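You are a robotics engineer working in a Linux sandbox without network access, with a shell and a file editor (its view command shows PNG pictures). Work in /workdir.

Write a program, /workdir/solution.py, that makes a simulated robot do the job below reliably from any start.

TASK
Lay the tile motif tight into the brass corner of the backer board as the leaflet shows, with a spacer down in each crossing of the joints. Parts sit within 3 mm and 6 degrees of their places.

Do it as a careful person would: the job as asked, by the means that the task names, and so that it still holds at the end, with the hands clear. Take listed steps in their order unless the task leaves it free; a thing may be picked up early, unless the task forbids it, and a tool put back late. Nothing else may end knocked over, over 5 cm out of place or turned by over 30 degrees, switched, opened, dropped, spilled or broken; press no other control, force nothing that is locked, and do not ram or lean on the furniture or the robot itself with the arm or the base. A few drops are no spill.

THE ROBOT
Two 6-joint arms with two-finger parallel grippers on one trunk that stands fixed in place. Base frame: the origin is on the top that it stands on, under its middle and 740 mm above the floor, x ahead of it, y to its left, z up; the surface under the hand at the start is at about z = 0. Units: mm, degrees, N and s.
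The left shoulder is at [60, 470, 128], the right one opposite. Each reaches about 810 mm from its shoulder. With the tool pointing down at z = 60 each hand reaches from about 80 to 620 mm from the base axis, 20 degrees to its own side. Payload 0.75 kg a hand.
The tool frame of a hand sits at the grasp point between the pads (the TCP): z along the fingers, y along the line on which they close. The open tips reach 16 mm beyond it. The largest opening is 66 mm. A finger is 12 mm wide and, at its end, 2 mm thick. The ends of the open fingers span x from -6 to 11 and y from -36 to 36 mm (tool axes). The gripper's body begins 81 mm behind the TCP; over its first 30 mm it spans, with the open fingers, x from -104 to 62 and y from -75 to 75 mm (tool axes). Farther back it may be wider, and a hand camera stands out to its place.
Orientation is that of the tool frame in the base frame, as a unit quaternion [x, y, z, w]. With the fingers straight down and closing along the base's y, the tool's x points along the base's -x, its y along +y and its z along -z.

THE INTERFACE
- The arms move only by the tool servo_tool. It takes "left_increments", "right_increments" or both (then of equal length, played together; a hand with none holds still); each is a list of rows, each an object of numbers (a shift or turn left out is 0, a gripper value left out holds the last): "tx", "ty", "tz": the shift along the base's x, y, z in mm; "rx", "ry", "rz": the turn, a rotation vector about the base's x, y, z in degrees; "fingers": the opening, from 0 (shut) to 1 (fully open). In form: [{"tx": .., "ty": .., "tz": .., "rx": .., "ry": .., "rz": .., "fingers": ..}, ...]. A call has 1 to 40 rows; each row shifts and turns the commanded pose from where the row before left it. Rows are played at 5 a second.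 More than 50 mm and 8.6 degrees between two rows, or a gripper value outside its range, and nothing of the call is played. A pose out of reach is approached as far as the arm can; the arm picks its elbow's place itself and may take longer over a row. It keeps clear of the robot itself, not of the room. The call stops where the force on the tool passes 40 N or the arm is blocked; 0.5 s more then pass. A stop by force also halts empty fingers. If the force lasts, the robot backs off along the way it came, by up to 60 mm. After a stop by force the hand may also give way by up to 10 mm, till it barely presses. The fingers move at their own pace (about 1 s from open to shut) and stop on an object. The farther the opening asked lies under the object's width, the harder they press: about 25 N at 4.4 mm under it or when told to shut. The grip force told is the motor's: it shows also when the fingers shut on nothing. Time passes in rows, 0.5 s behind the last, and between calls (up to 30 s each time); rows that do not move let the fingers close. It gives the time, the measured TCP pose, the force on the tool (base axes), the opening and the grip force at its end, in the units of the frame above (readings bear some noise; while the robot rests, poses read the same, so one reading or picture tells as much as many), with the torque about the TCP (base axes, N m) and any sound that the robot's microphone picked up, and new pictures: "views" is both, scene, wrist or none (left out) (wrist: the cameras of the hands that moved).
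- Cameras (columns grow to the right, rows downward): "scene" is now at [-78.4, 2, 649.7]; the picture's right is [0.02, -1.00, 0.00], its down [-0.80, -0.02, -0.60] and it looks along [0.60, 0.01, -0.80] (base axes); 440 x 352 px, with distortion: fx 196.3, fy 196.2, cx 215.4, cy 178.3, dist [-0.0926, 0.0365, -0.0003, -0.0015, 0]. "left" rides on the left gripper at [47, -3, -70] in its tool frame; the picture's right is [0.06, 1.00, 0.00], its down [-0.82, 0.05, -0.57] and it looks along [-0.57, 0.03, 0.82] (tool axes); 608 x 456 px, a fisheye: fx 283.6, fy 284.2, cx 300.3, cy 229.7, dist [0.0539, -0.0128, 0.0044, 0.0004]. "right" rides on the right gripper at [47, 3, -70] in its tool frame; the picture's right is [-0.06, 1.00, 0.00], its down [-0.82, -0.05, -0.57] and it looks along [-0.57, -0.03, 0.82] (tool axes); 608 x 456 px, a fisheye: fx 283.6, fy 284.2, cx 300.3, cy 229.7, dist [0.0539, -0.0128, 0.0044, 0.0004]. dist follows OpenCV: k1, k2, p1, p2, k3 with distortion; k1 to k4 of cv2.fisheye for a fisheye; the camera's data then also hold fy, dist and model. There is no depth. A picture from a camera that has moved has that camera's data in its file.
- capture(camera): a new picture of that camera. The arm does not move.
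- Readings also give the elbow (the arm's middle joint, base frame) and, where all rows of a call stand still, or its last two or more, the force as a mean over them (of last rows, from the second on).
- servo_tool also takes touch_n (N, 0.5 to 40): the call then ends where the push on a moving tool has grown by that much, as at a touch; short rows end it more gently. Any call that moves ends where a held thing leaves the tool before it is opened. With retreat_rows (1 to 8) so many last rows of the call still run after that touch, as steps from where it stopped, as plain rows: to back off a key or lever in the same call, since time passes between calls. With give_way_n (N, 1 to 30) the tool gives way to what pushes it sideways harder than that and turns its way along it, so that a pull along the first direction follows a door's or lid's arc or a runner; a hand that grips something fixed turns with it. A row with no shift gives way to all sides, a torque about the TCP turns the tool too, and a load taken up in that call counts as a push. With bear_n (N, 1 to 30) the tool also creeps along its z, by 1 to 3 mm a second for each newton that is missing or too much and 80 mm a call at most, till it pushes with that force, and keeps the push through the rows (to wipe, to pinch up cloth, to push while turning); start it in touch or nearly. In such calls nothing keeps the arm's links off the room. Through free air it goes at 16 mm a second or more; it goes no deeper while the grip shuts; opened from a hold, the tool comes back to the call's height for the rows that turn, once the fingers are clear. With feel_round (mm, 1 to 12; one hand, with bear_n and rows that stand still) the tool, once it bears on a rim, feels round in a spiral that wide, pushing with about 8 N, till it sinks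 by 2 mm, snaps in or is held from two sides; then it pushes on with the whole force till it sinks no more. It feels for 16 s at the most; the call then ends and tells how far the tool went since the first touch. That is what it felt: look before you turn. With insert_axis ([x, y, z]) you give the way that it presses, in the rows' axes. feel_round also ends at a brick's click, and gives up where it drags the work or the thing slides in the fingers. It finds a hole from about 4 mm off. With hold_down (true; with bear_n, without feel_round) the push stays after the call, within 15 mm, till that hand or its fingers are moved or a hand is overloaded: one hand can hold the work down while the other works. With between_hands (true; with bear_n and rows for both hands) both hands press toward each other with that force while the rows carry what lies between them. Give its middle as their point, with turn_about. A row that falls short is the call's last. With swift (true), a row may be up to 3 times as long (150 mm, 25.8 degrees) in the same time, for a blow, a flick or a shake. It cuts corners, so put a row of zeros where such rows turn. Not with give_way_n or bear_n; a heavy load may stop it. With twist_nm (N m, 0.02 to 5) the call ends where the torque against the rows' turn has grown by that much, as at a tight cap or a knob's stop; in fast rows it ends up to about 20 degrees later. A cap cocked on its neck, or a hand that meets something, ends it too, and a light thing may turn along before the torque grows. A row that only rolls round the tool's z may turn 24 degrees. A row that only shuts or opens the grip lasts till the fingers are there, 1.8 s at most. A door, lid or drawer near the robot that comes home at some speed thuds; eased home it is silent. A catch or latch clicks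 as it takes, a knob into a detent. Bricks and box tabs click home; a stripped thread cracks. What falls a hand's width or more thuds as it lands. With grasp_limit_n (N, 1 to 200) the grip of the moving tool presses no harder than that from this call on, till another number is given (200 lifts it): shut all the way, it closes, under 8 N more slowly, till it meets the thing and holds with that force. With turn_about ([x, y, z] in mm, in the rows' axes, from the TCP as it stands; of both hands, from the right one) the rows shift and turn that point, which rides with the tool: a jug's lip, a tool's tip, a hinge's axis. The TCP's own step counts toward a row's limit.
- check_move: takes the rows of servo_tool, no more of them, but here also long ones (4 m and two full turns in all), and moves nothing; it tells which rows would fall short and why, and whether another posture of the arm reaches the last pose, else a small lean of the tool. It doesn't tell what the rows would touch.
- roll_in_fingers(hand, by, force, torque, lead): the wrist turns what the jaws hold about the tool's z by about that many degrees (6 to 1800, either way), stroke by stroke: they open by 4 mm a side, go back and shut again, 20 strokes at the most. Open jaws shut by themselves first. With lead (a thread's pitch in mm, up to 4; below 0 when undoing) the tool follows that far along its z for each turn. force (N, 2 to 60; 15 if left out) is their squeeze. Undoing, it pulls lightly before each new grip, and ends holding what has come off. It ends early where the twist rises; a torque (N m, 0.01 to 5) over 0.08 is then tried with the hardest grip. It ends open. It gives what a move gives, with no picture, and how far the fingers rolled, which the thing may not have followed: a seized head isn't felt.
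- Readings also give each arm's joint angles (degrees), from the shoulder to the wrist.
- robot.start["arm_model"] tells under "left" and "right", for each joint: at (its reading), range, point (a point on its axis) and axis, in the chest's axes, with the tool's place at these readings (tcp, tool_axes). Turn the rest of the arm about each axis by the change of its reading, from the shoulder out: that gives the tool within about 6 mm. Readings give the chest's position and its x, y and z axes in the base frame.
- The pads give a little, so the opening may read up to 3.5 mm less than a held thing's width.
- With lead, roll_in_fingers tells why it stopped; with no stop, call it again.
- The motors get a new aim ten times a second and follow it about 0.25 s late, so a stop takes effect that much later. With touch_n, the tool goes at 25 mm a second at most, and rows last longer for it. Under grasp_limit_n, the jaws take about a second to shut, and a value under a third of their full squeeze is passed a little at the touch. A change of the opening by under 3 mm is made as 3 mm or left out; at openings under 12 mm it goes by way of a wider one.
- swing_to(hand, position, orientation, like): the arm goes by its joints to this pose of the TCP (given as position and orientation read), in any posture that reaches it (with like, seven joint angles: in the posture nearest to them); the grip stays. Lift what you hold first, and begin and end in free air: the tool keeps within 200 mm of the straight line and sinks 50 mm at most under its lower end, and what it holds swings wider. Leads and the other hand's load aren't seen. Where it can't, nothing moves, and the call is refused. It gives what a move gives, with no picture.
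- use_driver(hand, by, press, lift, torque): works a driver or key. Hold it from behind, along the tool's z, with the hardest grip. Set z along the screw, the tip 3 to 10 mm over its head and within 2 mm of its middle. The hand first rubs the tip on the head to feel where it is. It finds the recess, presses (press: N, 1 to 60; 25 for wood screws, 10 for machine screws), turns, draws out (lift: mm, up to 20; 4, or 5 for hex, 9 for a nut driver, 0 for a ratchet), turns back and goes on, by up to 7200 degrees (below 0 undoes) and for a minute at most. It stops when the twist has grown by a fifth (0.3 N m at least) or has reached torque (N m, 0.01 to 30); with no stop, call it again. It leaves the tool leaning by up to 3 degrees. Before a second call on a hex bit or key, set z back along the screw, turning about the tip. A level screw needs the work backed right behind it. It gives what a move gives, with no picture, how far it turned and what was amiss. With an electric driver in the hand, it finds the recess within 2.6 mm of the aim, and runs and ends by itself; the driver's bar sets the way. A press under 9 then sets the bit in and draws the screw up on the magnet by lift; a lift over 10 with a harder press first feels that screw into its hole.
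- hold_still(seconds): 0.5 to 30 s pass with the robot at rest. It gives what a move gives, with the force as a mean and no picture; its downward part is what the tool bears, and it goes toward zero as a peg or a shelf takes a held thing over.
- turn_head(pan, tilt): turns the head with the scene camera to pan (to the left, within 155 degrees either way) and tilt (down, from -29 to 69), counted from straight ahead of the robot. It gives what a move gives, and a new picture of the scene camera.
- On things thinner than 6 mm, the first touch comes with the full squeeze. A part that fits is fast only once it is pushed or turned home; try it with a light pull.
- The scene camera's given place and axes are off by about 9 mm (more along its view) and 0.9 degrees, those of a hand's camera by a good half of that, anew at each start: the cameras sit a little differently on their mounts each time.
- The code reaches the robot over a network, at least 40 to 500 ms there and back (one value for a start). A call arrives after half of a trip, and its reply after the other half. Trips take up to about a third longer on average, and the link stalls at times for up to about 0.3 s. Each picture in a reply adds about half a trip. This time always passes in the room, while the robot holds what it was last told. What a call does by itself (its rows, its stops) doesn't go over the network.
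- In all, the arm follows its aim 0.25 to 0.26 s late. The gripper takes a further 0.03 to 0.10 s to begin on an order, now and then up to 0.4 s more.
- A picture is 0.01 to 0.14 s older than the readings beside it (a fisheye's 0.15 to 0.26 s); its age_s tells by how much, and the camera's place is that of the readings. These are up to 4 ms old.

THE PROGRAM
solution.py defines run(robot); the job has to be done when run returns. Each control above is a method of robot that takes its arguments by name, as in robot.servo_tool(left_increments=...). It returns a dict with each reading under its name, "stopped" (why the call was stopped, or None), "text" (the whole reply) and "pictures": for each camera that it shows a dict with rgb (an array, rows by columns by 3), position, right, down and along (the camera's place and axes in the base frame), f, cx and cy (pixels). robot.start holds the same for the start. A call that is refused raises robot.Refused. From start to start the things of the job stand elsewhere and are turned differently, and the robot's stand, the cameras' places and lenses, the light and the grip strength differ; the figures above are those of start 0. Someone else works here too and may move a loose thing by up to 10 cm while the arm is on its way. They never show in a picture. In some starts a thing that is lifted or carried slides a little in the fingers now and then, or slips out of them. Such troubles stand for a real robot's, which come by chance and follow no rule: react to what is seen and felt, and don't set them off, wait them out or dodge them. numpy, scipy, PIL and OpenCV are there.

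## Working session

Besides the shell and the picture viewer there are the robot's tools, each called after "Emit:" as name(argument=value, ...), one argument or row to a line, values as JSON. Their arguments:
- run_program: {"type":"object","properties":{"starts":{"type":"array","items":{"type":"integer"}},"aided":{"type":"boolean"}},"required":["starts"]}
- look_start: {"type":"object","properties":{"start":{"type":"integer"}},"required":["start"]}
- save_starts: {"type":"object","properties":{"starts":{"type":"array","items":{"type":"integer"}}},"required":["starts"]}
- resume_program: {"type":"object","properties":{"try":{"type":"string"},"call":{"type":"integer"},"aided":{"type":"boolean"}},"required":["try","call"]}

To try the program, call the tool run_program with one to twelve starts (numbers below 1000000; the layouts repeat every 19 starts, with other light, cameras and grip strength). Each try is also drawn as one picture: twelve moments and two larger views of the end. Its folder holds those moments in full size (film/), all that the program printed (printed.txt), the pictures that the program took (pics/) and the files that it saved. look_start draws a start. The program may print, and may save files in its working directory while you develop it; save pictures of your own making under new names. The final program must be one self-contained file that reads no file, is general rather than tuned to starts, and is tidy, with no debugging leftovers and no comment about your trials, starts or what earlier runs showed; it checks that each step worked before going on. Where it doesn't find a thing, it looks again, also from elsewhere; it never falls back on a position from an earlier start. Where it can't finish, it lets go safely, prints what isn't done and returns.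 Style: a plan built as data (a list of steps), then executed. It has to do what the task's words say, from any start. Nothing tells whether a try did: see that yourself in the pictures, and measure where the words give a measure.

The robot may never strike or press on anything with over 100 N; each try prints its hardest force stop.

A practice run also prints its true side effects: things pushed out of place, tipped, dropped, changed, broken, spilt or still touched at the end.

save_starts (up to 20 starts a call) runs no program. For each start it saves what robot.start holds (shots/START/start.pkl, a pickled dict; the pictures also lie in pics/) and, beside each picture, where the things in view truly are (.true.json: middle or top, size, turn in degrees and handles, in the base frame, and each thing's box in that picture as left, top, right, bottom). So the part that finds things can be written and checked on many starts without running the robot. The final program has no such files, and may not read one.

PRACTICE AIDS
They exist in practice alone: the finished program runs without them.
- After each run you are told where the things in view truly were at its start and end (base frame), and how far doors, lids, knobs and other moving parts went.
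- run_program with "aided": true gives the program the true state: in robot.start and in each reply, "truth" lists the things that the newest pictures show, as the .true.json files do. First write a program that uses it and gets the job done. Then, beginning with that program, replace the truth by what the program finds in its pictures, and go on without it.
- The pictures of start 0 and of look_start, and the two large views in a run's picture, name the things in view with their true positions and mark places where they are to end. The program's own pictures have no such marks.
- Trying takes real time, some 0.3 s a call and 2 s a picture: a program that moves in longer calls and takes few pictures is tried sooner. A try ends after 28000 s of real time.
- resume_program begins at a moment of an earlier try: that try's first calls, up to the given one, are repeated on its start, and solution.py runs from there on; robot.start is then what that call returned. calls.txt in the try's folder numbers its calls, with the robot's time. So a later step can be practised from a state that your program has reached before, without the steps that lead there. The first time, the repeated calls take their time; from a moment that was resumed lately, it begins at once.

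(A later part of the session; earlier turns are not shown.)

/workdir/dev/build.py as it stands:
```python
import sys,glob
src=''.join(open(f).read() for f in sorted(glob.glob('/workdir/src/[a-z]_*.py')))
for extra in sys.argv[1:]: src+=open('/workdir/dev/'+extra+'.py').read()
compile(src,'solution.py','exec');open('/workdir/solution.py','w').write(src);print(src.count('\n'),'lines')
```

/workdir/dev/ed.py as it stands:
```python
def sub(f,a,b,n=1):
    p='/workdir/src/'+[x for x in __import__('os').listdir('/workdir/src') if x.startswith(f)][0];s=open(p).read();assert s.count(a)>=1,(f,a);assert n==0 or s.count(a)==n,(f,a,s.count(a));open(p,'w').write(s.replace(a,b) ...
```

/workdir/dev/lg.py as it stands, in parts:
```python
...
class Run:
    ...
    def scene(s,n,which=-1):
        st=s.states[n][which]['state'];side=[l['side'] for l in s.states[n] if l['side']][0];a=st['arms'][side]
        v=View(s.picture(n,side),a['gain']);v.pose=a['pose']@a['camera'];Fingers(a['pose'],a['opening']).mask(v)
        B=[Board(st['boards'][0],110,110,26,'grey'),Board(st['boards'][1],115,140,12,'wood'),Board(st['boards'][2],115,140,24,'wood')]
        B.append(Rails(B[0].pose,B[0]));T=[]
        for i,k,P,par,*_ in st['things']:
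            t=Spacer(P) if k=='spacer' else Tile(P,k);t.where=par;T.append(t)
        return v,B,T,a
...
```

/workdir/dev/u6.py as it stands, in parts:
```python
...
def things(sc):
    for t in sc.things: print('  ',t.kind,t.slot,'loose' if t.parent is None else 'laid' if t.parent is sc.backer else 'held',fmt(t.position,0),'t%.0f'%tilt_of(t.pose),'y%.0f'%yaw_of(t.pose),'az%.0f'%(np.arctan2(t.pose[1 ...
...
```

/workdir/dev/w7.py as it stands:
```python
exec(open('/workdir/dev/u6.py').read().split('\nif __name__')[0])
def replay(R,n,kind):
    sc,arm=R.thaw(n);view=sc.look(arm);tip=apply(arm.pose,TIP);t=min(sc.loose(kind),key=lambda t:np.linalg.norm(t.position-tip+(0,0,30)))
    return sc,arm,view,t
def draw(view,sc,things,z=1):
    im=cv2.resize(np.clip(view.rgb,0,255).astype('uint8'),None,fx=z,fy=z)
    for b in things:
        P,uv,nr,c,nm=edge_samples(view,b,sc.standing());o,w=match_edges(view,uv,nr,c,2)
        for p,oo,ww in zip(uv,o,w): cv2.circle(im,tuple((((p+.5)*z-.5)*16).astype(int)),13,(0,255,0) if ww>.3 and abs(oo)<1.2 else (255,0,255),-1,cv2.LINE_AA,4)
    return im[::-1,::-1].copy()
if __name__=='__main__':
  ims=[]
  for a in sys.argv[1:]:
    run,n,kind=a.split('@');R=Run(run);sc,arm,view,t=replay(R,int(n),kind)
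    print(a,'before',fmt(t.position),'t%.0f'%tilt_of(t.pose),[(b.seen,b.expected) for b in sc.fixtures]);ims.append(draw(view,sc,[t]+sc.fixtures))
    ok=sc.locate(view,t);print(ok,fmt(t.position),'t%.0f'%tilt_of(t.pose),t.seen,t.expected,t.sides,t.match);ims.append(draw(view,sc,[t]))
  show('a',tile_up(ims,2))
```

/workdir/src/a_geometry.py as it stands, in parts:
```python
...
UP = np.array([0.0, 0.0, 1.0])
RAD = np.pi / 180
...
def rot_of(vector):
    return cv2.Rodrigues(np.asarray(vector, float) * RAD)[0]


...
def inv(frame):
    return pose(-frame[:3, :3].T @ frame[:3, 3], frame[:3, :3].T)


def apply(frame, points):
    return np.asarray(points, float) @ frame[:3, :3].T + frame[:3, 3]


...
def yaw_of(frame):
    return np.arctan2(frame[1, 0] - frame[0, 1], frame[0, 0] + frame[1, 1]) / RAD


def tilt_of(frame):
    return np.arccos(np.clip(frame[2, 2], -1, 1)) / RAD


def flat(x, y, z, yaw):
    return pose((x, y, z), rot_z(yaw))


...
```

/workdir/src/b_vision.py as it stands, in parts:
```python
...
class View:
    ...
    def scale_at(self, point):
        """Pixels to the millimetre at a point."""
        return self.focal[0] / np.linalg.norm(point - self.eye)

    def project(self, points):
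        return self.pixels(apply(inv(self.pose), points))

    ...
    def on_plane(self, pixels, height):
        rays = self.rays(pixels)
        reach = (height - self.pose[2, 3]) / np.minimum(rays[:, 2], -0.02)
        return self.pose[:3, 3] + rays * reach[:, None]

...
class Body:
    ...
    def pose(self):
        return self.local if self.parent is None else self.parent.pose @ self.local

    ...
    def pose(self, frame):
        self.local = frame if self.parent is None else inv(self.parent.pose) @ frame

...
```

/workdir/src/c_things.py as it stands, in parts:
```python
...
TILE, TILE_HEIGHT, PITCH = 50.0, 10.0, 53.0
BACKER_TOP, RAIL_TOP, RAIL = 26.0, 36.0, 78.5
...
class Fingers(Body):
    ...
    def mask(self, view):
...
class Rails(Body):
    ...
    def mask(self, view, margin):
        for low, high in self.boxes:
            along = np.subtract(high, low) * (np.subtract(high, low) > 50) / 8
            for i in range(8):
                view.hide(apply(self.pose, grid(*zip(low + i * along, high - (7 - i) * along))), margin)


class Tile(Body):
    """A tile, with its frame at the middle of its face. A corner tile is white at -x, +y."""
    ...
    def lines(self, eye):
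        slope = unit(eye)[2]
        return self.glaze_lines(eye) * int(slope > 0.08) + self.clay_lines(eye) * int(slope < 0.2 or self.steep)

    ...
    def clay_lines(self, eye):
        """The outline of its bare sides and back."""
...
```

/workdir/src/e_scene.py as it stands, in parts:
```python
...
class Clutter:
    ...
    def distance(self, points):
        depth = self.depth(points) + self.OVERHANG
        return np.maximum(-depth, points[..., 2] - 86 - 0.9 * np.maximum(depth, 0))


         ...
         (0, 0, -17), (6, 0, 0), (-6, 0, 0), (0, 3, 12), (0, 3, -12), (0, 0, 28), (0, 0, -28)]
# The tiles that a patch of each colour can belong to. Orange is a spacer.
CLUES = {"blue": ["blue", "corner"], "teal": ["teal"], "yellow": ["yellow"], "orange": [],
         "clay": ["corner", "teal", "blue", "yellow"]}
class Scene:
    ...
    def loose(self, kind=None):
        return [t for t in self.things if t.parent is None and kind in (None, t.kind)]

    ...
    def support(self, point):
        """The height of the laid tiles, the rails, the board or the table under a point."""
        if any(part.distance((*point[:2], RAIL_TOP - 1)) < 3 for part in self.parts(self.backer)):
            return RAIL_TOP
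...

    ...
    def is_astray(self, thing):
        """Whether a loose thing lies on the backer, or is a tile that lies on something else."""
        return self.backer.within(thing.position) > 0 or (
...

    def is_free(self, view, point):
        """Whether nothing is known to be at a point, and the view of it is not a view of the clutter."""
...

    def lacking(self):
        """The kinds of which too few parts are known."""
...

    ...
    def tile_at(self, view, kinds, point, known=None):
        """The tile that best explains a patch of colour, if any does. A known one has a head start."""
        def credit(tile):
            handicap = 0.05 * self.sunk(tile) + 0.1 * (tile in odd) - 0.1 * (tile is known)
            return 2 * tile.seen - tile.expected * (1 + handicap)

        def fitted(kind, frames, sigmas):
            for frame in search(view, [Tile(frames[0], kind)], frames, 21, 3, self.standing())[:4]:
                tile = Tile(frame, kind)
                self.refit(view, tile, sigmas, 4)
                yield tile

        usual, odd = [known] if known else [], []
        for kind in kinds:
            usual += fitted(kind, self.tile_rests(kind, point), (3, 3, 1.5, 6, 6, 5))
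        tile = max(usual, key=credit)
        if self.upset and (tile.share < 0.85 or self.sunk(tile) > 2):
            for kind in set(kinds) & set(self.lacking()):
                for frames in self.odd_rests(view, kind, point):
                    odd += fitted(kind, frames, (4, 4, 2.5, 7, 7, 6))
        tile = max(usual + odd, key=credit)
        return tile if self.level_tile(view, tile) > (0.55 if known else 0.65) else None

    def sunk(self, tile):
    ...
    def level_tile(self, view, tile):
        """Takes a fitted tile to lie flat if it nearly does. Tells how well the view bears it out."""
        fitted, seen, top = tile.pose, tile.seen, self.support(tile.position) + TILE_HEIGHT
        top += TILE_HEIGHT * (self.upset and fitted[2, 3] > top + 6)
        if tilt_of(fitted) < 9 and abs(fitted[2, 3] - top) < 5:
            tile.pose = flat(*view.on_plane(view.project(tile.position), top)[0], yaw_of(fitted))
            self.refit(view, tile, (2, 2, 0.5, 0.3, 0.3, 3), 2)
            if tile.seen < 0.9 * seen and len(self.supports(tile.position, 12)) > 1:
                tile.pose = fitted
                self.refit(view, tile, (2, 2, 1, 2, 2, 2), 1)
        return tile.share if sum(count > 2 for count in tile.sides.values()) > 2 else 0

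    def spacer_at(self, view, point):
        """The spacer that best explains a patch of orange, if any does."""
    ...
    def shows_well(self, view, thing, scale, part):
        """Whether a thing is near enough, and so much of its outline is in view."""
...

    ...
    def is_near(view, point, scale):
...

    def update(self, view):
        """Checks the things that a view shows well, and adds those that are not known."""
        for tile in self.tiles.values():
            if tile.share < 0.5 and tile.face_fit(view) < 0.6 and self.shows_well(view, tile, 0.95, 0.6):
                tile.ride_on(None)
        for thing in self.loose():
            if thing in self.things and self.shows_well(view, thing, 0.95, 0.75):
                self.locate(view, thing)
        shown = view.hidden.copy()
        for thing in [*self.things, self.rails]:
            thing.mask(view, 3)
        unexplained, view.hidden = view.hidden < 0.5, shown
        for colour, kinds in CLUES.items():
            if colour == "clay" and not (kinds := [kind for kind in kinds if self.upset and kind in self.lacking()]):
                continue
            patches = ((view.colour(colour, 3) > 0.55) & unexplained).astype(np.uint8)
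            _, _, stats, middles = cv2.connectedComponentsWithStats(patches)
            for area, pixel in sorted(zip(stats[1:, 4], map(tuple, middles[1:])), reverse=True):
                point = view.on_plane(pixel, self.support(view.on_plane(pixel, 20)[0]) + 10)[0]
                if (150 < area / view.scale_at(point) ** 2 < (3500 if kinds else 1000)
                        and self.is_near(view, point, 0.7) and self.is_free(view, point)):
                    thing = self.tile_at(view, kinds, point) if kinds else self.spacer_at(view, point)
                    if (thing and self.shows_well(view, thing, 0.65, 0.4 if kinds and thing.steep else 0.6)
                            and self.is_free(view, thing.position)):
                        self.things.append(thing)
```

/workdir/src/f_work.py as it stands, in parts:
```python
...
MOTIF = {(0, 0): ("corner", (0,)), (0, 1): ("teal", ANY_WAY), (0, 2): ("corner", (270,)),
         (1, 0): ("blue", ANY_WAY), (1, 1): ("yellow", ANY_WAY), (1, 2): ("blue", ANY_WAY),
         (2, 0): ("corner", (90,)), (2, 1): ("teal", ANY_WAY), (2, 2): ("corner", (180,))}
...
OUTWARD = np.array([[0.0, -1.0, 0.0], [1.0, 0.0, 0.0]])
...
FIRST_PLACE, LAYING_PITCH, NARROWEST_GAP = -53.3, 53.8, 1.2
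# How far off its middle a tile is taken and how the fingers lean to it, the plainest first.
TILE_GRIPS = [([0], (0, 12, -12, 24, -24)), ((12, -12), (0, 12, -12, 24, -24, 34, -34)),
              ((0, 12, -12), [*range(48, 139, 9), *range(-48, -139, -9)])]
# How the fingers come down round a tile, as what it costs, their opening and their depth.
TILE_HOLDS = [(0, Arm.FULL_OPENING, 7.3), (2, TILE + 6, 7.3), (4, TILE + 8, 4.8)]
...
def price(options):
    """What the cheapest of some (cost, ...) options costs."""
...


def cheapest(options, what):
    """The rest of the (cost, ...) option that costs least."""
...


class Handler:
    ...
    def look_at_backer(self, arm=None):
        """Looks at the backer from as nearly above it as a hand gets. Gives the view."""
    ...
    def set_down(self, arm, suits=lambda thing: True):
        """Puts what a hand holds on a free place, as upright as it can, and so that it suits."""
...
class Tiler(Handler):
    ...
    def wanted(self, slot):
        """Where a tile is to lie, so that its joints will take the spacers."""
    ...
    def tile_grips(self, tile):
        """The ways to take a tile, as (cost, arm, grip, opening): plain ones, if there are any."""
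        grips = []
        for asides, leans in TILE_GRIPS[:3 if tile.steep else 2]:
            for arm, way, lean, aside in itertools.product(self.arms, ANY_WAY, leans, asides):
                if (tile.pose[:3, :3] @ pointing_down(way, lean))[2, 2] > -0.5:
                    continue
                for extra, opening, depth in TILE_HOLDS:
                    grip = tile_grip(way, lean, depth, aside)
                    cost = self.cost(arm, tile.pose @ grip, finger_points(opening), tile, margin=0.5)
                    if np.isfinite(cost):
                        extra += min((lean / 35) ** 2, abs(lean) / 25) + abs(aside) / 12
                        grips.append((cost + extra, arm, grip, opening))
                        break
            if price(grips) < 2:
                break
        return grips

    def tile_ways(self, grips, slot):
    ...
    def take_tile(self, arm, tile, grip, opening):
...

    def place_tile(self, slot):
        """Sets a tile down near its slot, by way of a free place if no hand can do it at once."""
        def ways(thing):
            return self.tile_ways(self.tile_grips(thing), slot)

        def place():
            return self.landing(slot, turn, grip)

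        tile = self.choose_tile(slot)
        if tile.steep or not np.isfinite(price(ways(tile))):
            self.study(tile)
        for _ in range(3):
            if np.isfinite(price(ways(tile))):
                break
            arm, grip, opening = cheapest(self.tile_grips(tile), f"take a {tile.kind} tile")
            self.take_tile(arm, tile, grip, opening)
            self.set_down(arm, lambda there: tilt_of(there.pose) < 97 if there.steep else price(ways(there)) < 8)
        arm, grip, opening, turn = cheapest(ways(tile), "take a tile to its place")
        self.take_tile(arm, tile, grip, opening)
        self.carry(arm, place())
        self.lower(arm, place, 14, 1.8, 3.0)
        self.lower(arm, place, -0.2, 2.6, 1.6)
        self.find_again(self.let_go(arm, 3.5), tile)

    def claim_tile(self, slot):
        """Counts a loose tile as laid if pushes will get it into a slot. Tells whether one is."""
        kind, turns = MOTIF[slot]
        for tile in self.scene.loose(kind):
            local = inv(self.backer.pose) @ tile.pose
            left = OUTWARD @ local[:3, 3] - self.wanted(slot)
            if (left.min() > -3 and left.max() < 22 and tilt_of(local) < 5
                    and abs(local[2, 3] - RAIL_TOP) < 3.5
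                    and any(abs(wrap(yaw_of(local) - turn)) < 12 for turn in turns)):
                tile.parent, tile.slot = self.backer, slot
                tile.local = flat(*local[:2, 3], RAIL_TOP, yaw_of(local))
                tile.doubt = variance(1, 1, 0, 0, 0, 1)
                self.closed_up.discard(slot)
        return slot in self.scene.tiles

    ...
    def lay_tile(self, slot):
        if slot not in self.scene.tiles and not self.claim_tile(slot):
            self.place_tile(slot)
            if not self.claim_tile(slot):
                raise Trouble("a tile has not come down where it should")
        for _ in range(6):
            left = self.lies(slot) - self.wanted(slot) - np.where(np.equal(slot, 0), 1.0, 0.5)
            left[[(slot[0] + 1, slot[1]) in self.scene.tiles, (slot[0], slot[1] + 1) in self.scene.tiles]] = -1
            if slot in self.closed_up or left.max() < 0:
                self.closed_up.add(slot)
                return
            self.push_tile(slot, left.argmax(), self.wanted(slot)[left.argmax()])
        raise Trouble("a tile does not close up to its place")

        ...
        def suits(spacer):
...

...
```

View /workdir/view/a.png

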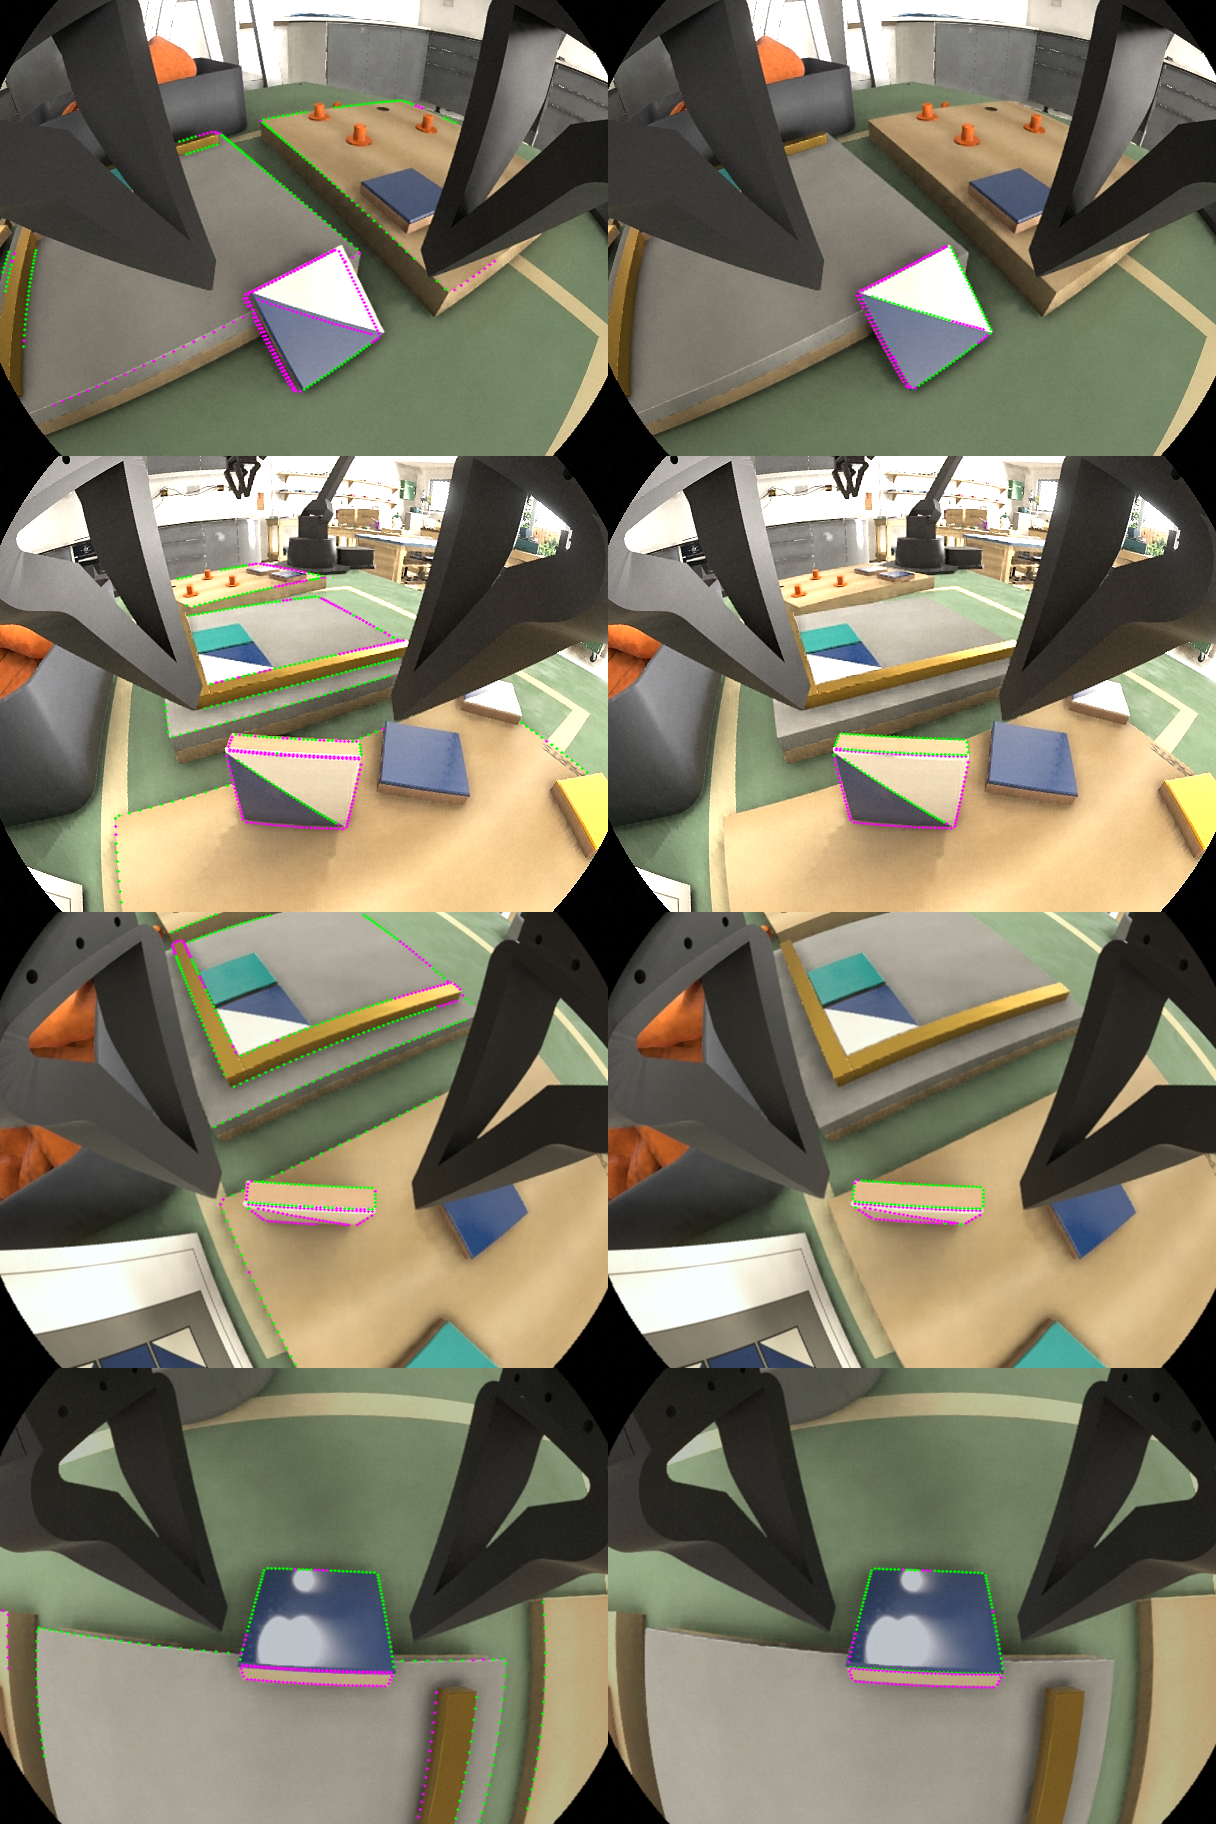

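```bash
cd /workdir; cp -r src old/src_015; cat > /tmp/e.py <<'EOF'
exec(open('/workdir/dev/ed.py').read())
sub('c','self.clay_lines(eye) * int(slope < 0.2 or self.steep)','self.clay_lines(eye) * int(slope < (0.7 if self.steep else 0.2))')
sub('e','''        return tile if self.level_tile(view, tile) > (0.55 if known else 0.65) else None
''','''        enough = 0.65 if not known else 0.4 if tile is known and tile.steep else 0.55
        return tile if self.level_tile(view, tile) > enough else None
''')
sub('e','''        """Takes a fitted tile to lie flat if it nearly does. Tells how well the view bears it out."""
        fitted, seen, top = tile.pose, tile.seen, self.support(tile.position) + TILE_HEIGHT
        top += TILE_HEIGHT * (self.upset and fitted[2, 3] > top + 6)
        if tilt_of(fitted) < 9 and abs(fitted[2, 3] - top) < 5:
            tile.pose = flat(*view.on_plane(view.project(tile.position), top)[0], yaw_of(fitted))
''','''        """Takes a fitted tile to rest squarely if it nearly does. Tells how well the view bears it out."""
        fitted, seen = tile.pose, tile.seen
        upward = max([*fitted[:3, :3].T, *-fitted[:3, :3].T], key=lambda axis: axis[2])
        rot = rot_of(np.cross(upward, UP) / RAD) @ fitted[:3, :3]
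        top = self.support(tile.position) - (Tile.vertices @ rot[2]).min()
        top += TILE_HEIGHT * (self.upset and not tile.steep and fitted[2, 3] > top + 6)
        if upward[2] > np.cos(9 * RAD) and abs(fitted[2, 3] - top) < (8 if tile.steep else 5):
            tile.pose = pose(view.on_plane(view.project(tile.position), top)[0], rot)
''')
sub('e','''        shown = view.hidden.copy()
        for thing in [*self.things, self.rails]:
            thing.mask(view, 3)
        unexplained, view.hidden = view.hidden < 0.5, shown
        for colour, kinds in CLUES.items():
            if colour == "clay" and not (kinds := [kind for kind in kinds if self.upset and kind in self.lacking()]):
                continue
            patches = ((view.colour(colour, 3) > 0.55) & unexplained).astype(np.uint8)
            _, _, stats, middles = cv2.connectedComponentsWithStats(patches)
            for area, pixel in sorted(zip(stats[1:, 4], map(tuple, middles[1:])), reverse=True):
                point = view.on_plane(pixel, self.support(view.on_plane(pixel, 20)[0]) + 10)[0]
                if (150 < area / view.scale_at(point) ** 2 < (3500 if kinds else 1000)
                        and self.is_near(view, point, 0.7) and self.is_free(view, point)):
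                    thing = self.tile_at(view, kinds, point) if kinds else self.spacer_at(view, point)
                    if (thing and self.shows_well(view, thing, 0.65, 0.4 if kinds and thing.steep else 0.6)
                            and self.is_free(view, thing.position)):
                        self.things.append(thing)
''','''        for colour, kinds in CLUES.items():
            if colour == "clay":
                kinds = [kind for kind in kinds if self.upset and kind in self.lacking()]
            if kinds:
                self.discover(view, colour, kinds)

    def discover(self, view, colour, kinds):
        """Adds the things of these kinds that show as unexplained patches of a colour."""
        shown, tiles = view.hidden.copy(), "spacer" not in kinds
        for thing in [*self.things, self.rails]:
            under = self.upset and set(kinds) & set(self.lacking()) and thing in self.tiles.values()
            if not under or thing.kind in CLUES[colour]:
                thing.mask(view, 3)
        patches = ((view.colour(colour, 3) > 0.55) & (view.hidden < 0.5)).astype(np.uint8)
        view.hidden = shown
        _, _, stats, middles = cv2.connectedComponentsWithStats(patches)
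        for area, pixel in sorted(zip(stats[1:, 4], map(tuple, middles[1:])), reverse=True):
            point = view.on_plane(pixel, self.support(view.on_plane(pixel, 20)[0]) + 10)[0]
            if (150 < area / view.scale_at(point) ** 2 < (3500 if tiles else 1000)
                    and self.is_near(view, point, 0.7) and self.is_free(view, point)):
                thing = self.tile_at(view, kinds, point) if tiles else self.spacer_at(view, point)
                if (thing and self.shows_well(view, thing, 0.65, 0.4 if tiles and thing.steep else 0.6)
                        and self.is_free(view, thing.position)):
                    self.things.append(thing)
''')
sub('e','''# The tiles that a patch of each colour can belong to. Orange is a spacer.
CLUES = {"blue": ["blue", "corner"], "teal": ["teal"], "yellow": ["yellow"], "orange": [],''','''# The parts that a patch of each colour can belong to.
CLUES = {"blue": ["blue", "corner"], "teal": ["teal"], "yellow": ["yellow"], "orange": ["spacer"],''')
sub('f','''        for asides, leans in TILE_GRIPS[:3 if tile.steep else 2]:
''','''        for enough, asides, leans in TILE_GRIPS:
''')
sub('f','''            if price(grips) < 2:
                break
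        return grips
''','''            if price(grips) < (2 if tile.steep else enough):
                break
        return grips
''')
sub('f','''# How far off its middle a tile is taken and how the fingers lean to it, the plainest first.
TILE_GRIPS = [([0], (0, 12, -12, 24, -24)), ((12, -12), (0, 12, -12, 24, -24, 34, -34)),
              ((0, 12, -12), [*range(48, 139, 9), *range(-48, -139, -9)])]
''','''# Grips on a tile, the plainest first: the cost that will do, how far off its middle, and the leans.
TILE_GRIPS = [(2, [0], (0, 12, -12, 24, -24)),
              (np.inf, (12, -12), (0, 12, -12, 24, -24, 34, -34)),
              (np.inf, (0, 12, -12), [*range(48, 139, 9), *range(-48, -139, -9)])]
''')
sub('f','''    def place_tile(self, slot):
''','''    def move_tile(self, tile, suits):
        """Takes a tile in the easiest way, and puts it down so that it suits."""
        arm, grip, opening = cheapest(self.tile_grips(tile), f"take a {tile.kind} tile")
        self.take_tile(arm, tile, grip, opening)
        self.set_down(arm, suits)

    def clear_slot(self, slot):
        """Takes away the tiles of other kinds that lie about a slot, and looks at what was under them."""
        middle = apply(self.backer.pose, self.wanted(slot) @ OUTWARD + UP * RAIL_TOP)
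        for tile in self.scene.loose():
            if (tile.kind not in ("spacer", MOTIF[slot][0]) and tile.distance(middle) < 42
                    and self.scene.is_astray(tile) and tile in self.scene.things):
                self.move_tile(tile, lambda there: not self.scene.is_astray(there))
                self.look_at_backer()

    def place_tile(self, slot):
''')
sub('f','''            arm, grip, opening = cheapest(self.tile_grips(tile), f"take a {tile.kind} tile")
            self.take_tile(arm, tile, grip, opening)
            self.set_down(arm, lambda there: tilt_of(there.pose) < 97 if there.steep else price(ways(there)) < 8)
''','''            self.move_tile(tile, lambda there: tilt_of(there.pose) < 100 if there.steep else price(ways(there)) < 8)
''')
sub('f','''        if slot not in self.scene.tiles and not self.claim_tile(slot):
            self.place_tile(slot)
''','''        if not self.claim_tile(slot):
            self.clear_slot(slot)
        if not self.claim_tile(slot):
            self.place_tile(slot)
''')
sub('f','''        for tile in self.scene.loose(kind):
            local = inv(self.backer.pose) @ tile.pose
            left = OUTWARD @ local[:3, 3] - self.wanted(slot)
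            if (left.min() > -3 and''','''        for tile in self.scene.loose(kind):
            local = inv(self.backer.pose) @ tile.pose
            left = OUTWARD @ local[:3, 3] - self.wanted(slot)
            if (slot not in self.scene.tiles and left.min() > -3 and''')
EOF
python3 /tmp/e.py; grep -n "unexplained\|mask(view" old/src_014/e_scene.py; cat dev/y4.py dev/y5.py; cat dev/dbg.py | head -30; cat dev/u6.py
```

```text
122:        Fingers(arm.pose, arm.opening).mask(view)
254:            spacer.mask(view, 4)
272:        thing.mask(view, 4)
377:            thing.mask(view, 3)
378:        unexplained, view.hidden = view.hidden < 0.5, shown
381:            patches = ((view.colour(colour, 3) > 0.55) & unexplained).astype(np.uint8)
# replay update() with odd rests on the looks after a drop
exec(open('/workdir/dev/w7.py').read().split('\nif __name__')[0])
import time
def scene_at(R,n):
    v,B,T,a=R.scene(n);sc=Scene.__new__(Scene);sc.boards=B[:3];sc.backer=B[0];sc.rails=B[3];sc.fixtures=B;sc.arms=[];sc.upset=True
    st=R.states[n][-1]['state'];c=Clutter.__new__(Clutter);c.depths,c.places=st['clutter'];c.boards=sc.boards;sc.clutter=c
    sc.things=[t for t in T if t.where in('loose','backer')]
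    for i,t in enumerate(sc.things):
        if t.where=='backer': t.ride_on(sc.backer);t.slot=i;t.seen=t.expected=1
    for t in T:
        if t.where in('left','right'): t.mask(v,4)
    return sc,v
if __name__=='__main__':
    run,n0,n1=sys.argv[1:4];c=np.array(eval(sys.argv[4]),float);R=Run(run);ims=[]
    for n in sorted(R.states):
        if not int(n0)<=n<=int(n1) or R.states[n][0]['what']!='look' or not any('look_from' in s for s in R.calls[n]['stack']): continue
        sc,v=scene_at(R,n);old=list(sc.things);t0=time.time();lack=sc.lacking();sc.update(v)
        uv=v.project(c[None]);print(n,'shows',v.shows(uv)[0],'s%.2f'%v.scale_at(c),'%.1fs'%(time.time()-t0),lack,[(t.kind,fmt(apply(t.pose,(0,0,-5)),0),'t%.0f'%tilt_of(t.pose),'az%.0f'%(np.arctan2(t.pose[1,2],t.pose[0,2])/RAD),t.seen,t.expected) for t in sc.things if t not in old],'lost',[(t.kind,fmt(t.position,0)) for t in old if t not in sc.things])
        if v.shows(uv)[0] and v.scale_at(c)>.7:
            im=draw(v,sc,[t for t in sc.things if t not in old],3)[::-1,::-1];h=150;im=cv2.copyMakeBorder(np.ascontiguousarray(im),h,h,h,h,0);x,y=(uv[0]*3).astype(int);im=im[y:y+2*h,x:x+2*h][::-1,::-1].copy();cv2.putText(im,str(n),(3,14),0,.5,(255,255,0),1);ims.append(im)
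    show(sys.argv[5] if len(sys.argv)>5 else 'a',tile_up(ims[:12],4))
# replay looks in sequence (things carried over), with the scene upset
exec(open('/workdir/dev/y4.py').read().split('\nif __name__')[0])
run,n0,n1=sys.argv[1:4];R=Run(run);keep=None;ims=[];c=np.array(eval(sys.argv[4]),float)
for n in sorted(R.states):
    if not int(n0)<=n<=int(n1) or R.states[n][0]['what']!='look' or not any('look_from' in s for s in R.calls[n]['stack']): continue
    sc,arm=R.thaw(n);sc.upset=True
    if keep is not None: sc.things=[t for t in sc.things if t.parent is not None]+keep
    v=sc.look(arm);sc.update(v);keep=sc.loose()
    near=[t for t in keep if np.linalg.norm(t.position-c)<80]
    print(n,sc.lacking(),[(t.kind,fmt(t.position,0),'t%.0f'%tilt_of(t.pose),t.seen,t.expected) for t in near])
    uv=v.project(c[None])
    if v.shows(uv)[0]:
        im=draw(v,sc,near,2)[::-1,::-1];h=200;im=cv2.copyMakeBorder(np.ascontiguousarray(im),h,h,h,h,0);x,y=(uv[0]*2).astype(int);im=im[y:y+2*h,x:x+2*h][::-1,::-1].copy();cv2.putText(im,str(n),(3,14),0,.5,(255,255,0),1);ims.append(im)
show('a',tile_up(ims[:6],3))
import sys,glob,pickle,json
for f in sorted(glob.glob('/workdir/src/[a-z]_*.py')): exec(compile(open(f).read(),f,'exec'))
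np.set_printoptions(precision=2,suppress=True,linewidth=220,floatmode='fixed',sign=' ')
def show(name,im): cv2.imwrite('/workdir/view/'+name+'.png',np.ascontiguousarray(im[...,::-1]))
def reading(r,s): return pose(r[s+'_position'],Rotation.from_quat(r[s+'_orientation']).as_matrix())
def draw(view,bodies,z=1,blockers=(),text='',turn=None,mask=False):
    im=np.clip(view.rgb,0,255)
    if mask: im=im*(1-.4*view.hidden[...,None])+np.array([60,0,60])*view.hidden[...,None]
    im=cv2.resize(im.astype('uint8'),None,fx=z,fy=z,interpolation=cv2.INTER_CUBIC)
    for b in bodies:
        if not b.lines(np.array([1.,2,300])): continue
        P,uv,n,c,nm=edge_samples(view,b,[*bodies,*blockers])
        if not len(P):continue
        o,w=match_edges(view,uv,n,c,2)
        for p,oo,ww in zip(uv,o,w):
            cv2.circle(im,tuple((((p+.5)*z-.5)*16).astype(int)),14,(0,255,0) if ww>.3 and abs(oo)<1.2 else (255,0,0),-1,cv2.LINE_AA,4)
    if view.fisheye if turn is None else turn: im=im[::-1,::-1].copy()
    cv2.putText(im,text,(3,14),0,.5,(255,255,0),1)
    return im
def tile_up(ims,cols,w=None):
    if w: ims=[cv2.resize(i,(w,w*3//4),interpolation=cv2.INTER_AREA) for i in ims]
    ims=list(ims)
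    while len(ims)%cols: ims.append(ims[0]*0)
    return np.vstack([np.hstack(ims[i:i+cols]) for i in range(0,len(ims),cols)])
def start_of(s): return pickle.load(open(f'/workdir/shots/{s}/start.pkl','rb'))
def truth_of(s):
    T={}
    for c in ['scene','left','right']:
        for t in json.load(open(f'/workdir/shots/{s}/pics/000_{c}.true.json'))['things']: T[(t['name'],tuple(t['centre']))]=t
    return list(T.values())
exec(open('/workdir/dev/s1.py').read().split('\nif __name__')[0])
def tiler_at(R,n):
    "Tiler with the scene as after the last state at or before call n"
    m=max(k for k in R.states if k<=n and R.states[k][0]['what']=='look')
    nxt=[l['n'] for l in R.log if l['what']=='before' and l['n']>m]
    sc,arm=R.thaw(nxt[0] if nxt else m)
    T=Tiler.__new__(Tiler);T.scene=sc;T.backer=sc.backer;T.arms=sc.arms;T.closed_up=set();return T
def things(sc):
    for t in sc.things: print('  ',t.kind,t.slot,'loose' if t.parent is None else 'laid' if t.parent is sc.backer else 'held',fmt(t.position,0),'t%.0f'%tilt_of(t.pose),'y%.0f'%yaw_of(t.pose),'az%.0f'%(np.arctan2(t.pose[1,2],t.pose[0,2])/RAD),'m%.2f'%t.match,'%d/%d'%(t.seen,t.expected))
if __name__=='__main__':
    for a in sys.argv[1:]:
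        run,n=a.split('@');T=tiler_at(Run(run),int(n));print(a);things(T.scene)
```

```bash
cd /workdir; python3 dev/w7.py 015:58@127@corner 015:59@113@corner 015:64@111@corner 015:66@186@blue | sed 's/{.*}//' ; python3 dev/y5.py 015:63 283 296 '(244,-31,46)'
```

```text
015:58@127@corner before (227.9 -95.1 21.0) t40 [(50, 75), (0, 0), (81, 92), (47, 54)]
True (227.9 -98.1 21.7) t40 112 130  0.8615384615384616
015:59@113@corner before (411.3 167.1 36.3) t89 [(74, 98), (36, 40), (39, 67), (60, 85)]
True (411.6 166.8 37.2) t90 104 196  0.5306122448979592
015:64@111@corner before (444.8 163.3 35.8) t89 [(83, 94), (40, 44), (10, 10), (114, 164)]
True (444.6 162.8 37.1) t90 75 163  0.4601226993865031
015:66@186@blue before (165.8 67.5 22.0) t41 [(62, 65), (19, 19), (0, 7), (13, 28)]
True (166.2 67.6 22.4) t41 106 115  0.9217391304347826
286 ['corner'] [('yellow', '(242 -33 46)', 't0', 54, 69)]
287 ['corner'] [('yellow', '(242 -33 46)', 't0', 54, 69)]
288 ['corner'] [('yellow', '(242 -33 46)', 't0', 54, 69)]
289 ['corner'] [('yellow', '(242 -33 46)', 't0', 54, 69)]
291 ['corner'] [('yellow', '(242 -32 46)', 't0', 41, 62)]
292 ['corner'] [('yellow', '(242 -32 46)', 't0', 41, 62)]
293 ['corner'] [('yellow', '(242 -32 46)', 't0', 41, 62)]
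294 ['corner'] [('yellow', '(242 -32 46)', 't0', 41, 62)]
295 ['corner'] [('yellow', '(242 -32 46)', 't0', 41, 62)]
296 ['corner'] [('yellow', '(242 -32 46)', 't0', 41, 62)]
```

```bash
cd /workdir; sed -n 1,200p dev/mock.py | cut -c1-200 | head -70; cat dev/v4.py
```

```text
exec(open('/workdir/dev/dbg.py').read())
import time,traceback
class Fake:
    class Refused(Exception): pass
    def __init__(s,n):
        s.start=start_of(n);s.n=n;s.state={k:v for k,v in s.start.items() if k.startswith(('left_','right_'))};s.t=0;s.pics=0;s.calls=0
        s.sv={d:Servo(Linkage(s.start,d)) for d in('left','right')};s.cmd={d:reading(s.start,d) for d in s.sv};s.rng=np.random.default_rng(n)
    def capture(s,camera): return s.start
    def servo_tool(s,views=None,swift=False,**kw):
        (k,rows),=kw.items();d=k.split('_')[0];assert 1<=len(rows)<=40,len(rows);s.calls+=1;s.t+=len(rows)*.2+.8;s.pics+=bool(views)
        q=np.array(s.state[d+'_joint angles'])[JOINTS];sv=s.sv[d]
        for r in rows:
            st=np.array([r[a] for a in('tx','ty','tz','rx','ry','rz')]);m=3 if swift else 1
            assert np.linalg.norm(st[:3])<50*m and np.linalg.norm(st[3:])<8.6*m,st
            s.cmd[d]=stepped(s.cmd[d],st);aim=sv.aim(s.cmd[d])
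            q=np.clip(q,aim-sv.lag(q,np.ones(6)),aim-sv.lag(q,-np.ones(6)))
            q=np.clip(q,aim-sv.lag(q,np.ones(6)),aim-sv.lag(q,-np.ones(6)))
            if 'fingers' in r:
                o=r['fingers']*66;s.state[d+'_grip_force']=0
                if o==0: o=s.width-1;s.state[d+'_grip_force']=25
                s.state[d+'_opening']=o
        T=sv.linkage.tool(q);J=np.zeros(7);J[JOINTS]=q
        s.state.update({d+'_position':T[:3,3],d+'_orientation':Rotation.from_matrix(T[:3,:3]).as_quat(),d+'_joint angles':J})
        return dict(s.state,stopped=None,text='')
def setup(n,move=(0,0)):
    rb=Fake(n);w=Tiler(rb);sc=w.scene;T=truth_of(n);sc.find_boards(rb.start['pictures']['scene'])
    for b,nm in zip(sc.boards,('backer board','tile parts board','spacer parts board')):
        t=[t for t in T if t['name']==nm]
        if t:b.pose=flat(*t[0]['centre'][:2],0,t[0]['yaw'])
    if n==9: sc.boards[1].pose=flat(300,297,0,-90)
    sc.backer.pose=shifted(sc.backer.pose,(*move,0))
    X=np.arange(68)[:,None]*5+300.;Y=np.arange(240)[None]*5-600.;sb=sc.boards[2].position;tb=sc.boards[1].position;fx=527 if max(sb[0],tb[0])>312 else 477;cy={4:-91,13:59,18:59}.get(n,9 if tb[1]>275 e
    sc.clutter.depths=np.minimum(X-fx,np.where(Y<cy-150,Y-(cy-150),999));sc.clutter.places=np.array([b.position[:2] for b in sc.boards])
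    plain=sorted([t for t in T if t['name']=='plain tile'],key=lambda t:t['centre'][1]);kinds=['teal','blue']+list(rb.rng.permutation(['teal','blue','yellow']))
    for t in T:
        c=np.array(t['centre'])
        if t['name'].endswith(' tile'):
            R=rot_z(t['yaw'])
            if t['tilt']:
                b=sc.boards[1];l=apply(inv(b.pose),c)[:2];ax=np.argmax(abs(l)-b.corners[2]);o=yaw_of(b.pose)+90*ax+180*(l[ax]<0);R=rot_z(o)@rot_y(t['tilt'])@rot_z(t['yaw']-o)
            sc.things.append(Tile(pose(c+5*R[:,2],R),'corner' if 'corner' in t['name'] else kinds[plain.index(t)]))
        if t['name']=='tile spacer':
            R=rot_z(rb.rng.uniform(0,360))@rot_y(t['tilt'])@rot_z(45*(t['tilt']==44));sc.things.append(Spacer(pose(c-5*R[:,2],R)))
    while sc.lacking():
        ks=[t.kind for t in sc.things]
        for k,m in(('corner',4),('teal',2),('blue',2),('yellow',1),('spacer',4)):
            if ks.count(k)<m:
                p=apply(sc.boards[2 if k=='spacer' else 1].pose,(*rb.rng.uniform(-90,90,2),0))
                if all(t.distance(p+UP*20)>45 for t in sc.things): sc.things.append(Spacer(pose(p+UP*24)) if k=='spacer' else Tile(pose(p+UP*22),k))
    def look(arm):
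        if arm.held: arm.held.match=1
        for t in sc.things:t.seen=t.expected=50
        return 1
    def locate(v,t):
        if t.kind=='spacer' and 20<tilt_of(t.pose)<70: t.pose=resting(t.vertices,rot_z(np.arctan2(t.pose[1,2],t.pose[0,2])/RAD)@rot_y(54.5),*t.position[:2],sc.support(t.position))
        elif t.kind=='spacer' and 70<tilt_of(t.pose)<150: t.pose=resting(t.vertices,rot_z(np.arctan2(t.pose[1,2],t.pose[0,2])/RAD)@rot_y(116),*t.position[:2],sc.support(t.position))
        elif t.kind!='spacer' and tilt_of(t.pose)<9: t.pose=flat(*t.position[:2],sc.support(t.position-UP*0)+10 if sc.backer.within(t.position)<0 else 36,yaw_of(t.pose))
        return True
    sc.look=look;sc.locate=locate;sc.update=lambda v:None;w.is_down=lambda *a:True;sc.find_boards=lambda p:None
    co=w.close_on
    def close_on(arm,thing,grip,width):
        rb.width=width;rb.notes.append('%s%s%d'%(arm.side[0],thing.kind[0],tilt_of(thing.pose)));co(arm,thing,grip,width)
    rb.notes=[];w.close_on=close_on
    return rb,w
if __name__=='__main__':
  for a in sys.argv[1:]:
    n,*mv=map(int,a.split(','));rb,w=setup(n,mv or (0,0));t0=time.time()
    for step in PLAN:
        try: step[1](w,*step[2])
        except Trouble as e: print('  ',step[0],e);break
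# final errors from the logged truth (aided) and the program's own estimate
exec(open('/workdir/dev/s1.py').read().split('\nif __name__')[0])
for d in sorted(glob.glob('/workdir/runs/%s_start*'%sys.argv[1])):
    R=Run(d.split('/')[-1]);I=[l for l in R.log if l['what']=='inspect']
    if not I: continue
    st=I[-1]['state'];B=inv(st['boards'][0]);E=np.zeros((3,3,2));S=[]
    for i,k,P,par,*_ in st['things']:
        sl=st['slots'][i]
        if par!='backer': continue
        p=OUTWARD@(B@P)[:3,3]
        if k=='spacer': S.append(np.linalg.norm(p-53*(np.array(sl)-.5)))
        else: E[sl]=p-53*(np.array(sl)-1)
    print(d[-7:],'%.0fs'%R.calls[max(R.calls)]['r']['time_s'],'tiles',fmt(np.linalg.norm(E,axis=2).ravel()),'spacers',fmt(S),'by line',fmt(E[...,0].mean(1)),fmt(E[...,1].mean(0)))
```

```bash
cd /workdir; (timeout 500 python3 dev/mock.py 0 5 11 2>&1 | tail -8) & (timeout 500 python3 dev/y6.py 3 2>&1 | tail -20); wait; python3 dev/build.py harness; python3 -c "import ast;ast.parse(open('solution.py').read())"; wc -l solution.py
```

```text
3 edge+ room 0 ok lc90 lc0 cpu 3
3 edge- room 0 ok rc90 lc0 cpu 4
3 over room 0 ok lc138 lc0 cpu 3
3 down room 0 ok rc180 rc96 lc0 cpu 4
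3 edgeL room 0 ok lc90 cpu 3
0 sim 592 s, 304 calls, 190 pics, cpu 16 rc0 rt0 lc29 rb0 ly0 lb0 lc0 lt0 lc0 rs0 rs0 rs54 rs54
5 sim 643 s, 326 calls, 205 pics, cpu 20 lc0 lt15 rc0 lb0 ly0 rb0 lc0 rt0 lc18 rs0 rs0 rs0 rs180 rs116 rs54
11 sim 619 s, 316 calls, 198 pics, cpu 19 lc18 lt0 rc0 lb0 ly18 rb0 lc0 rt0 lc0 rs0 rs0 rs0 rs116 rs54
2405 lines
2405 solution.py
```

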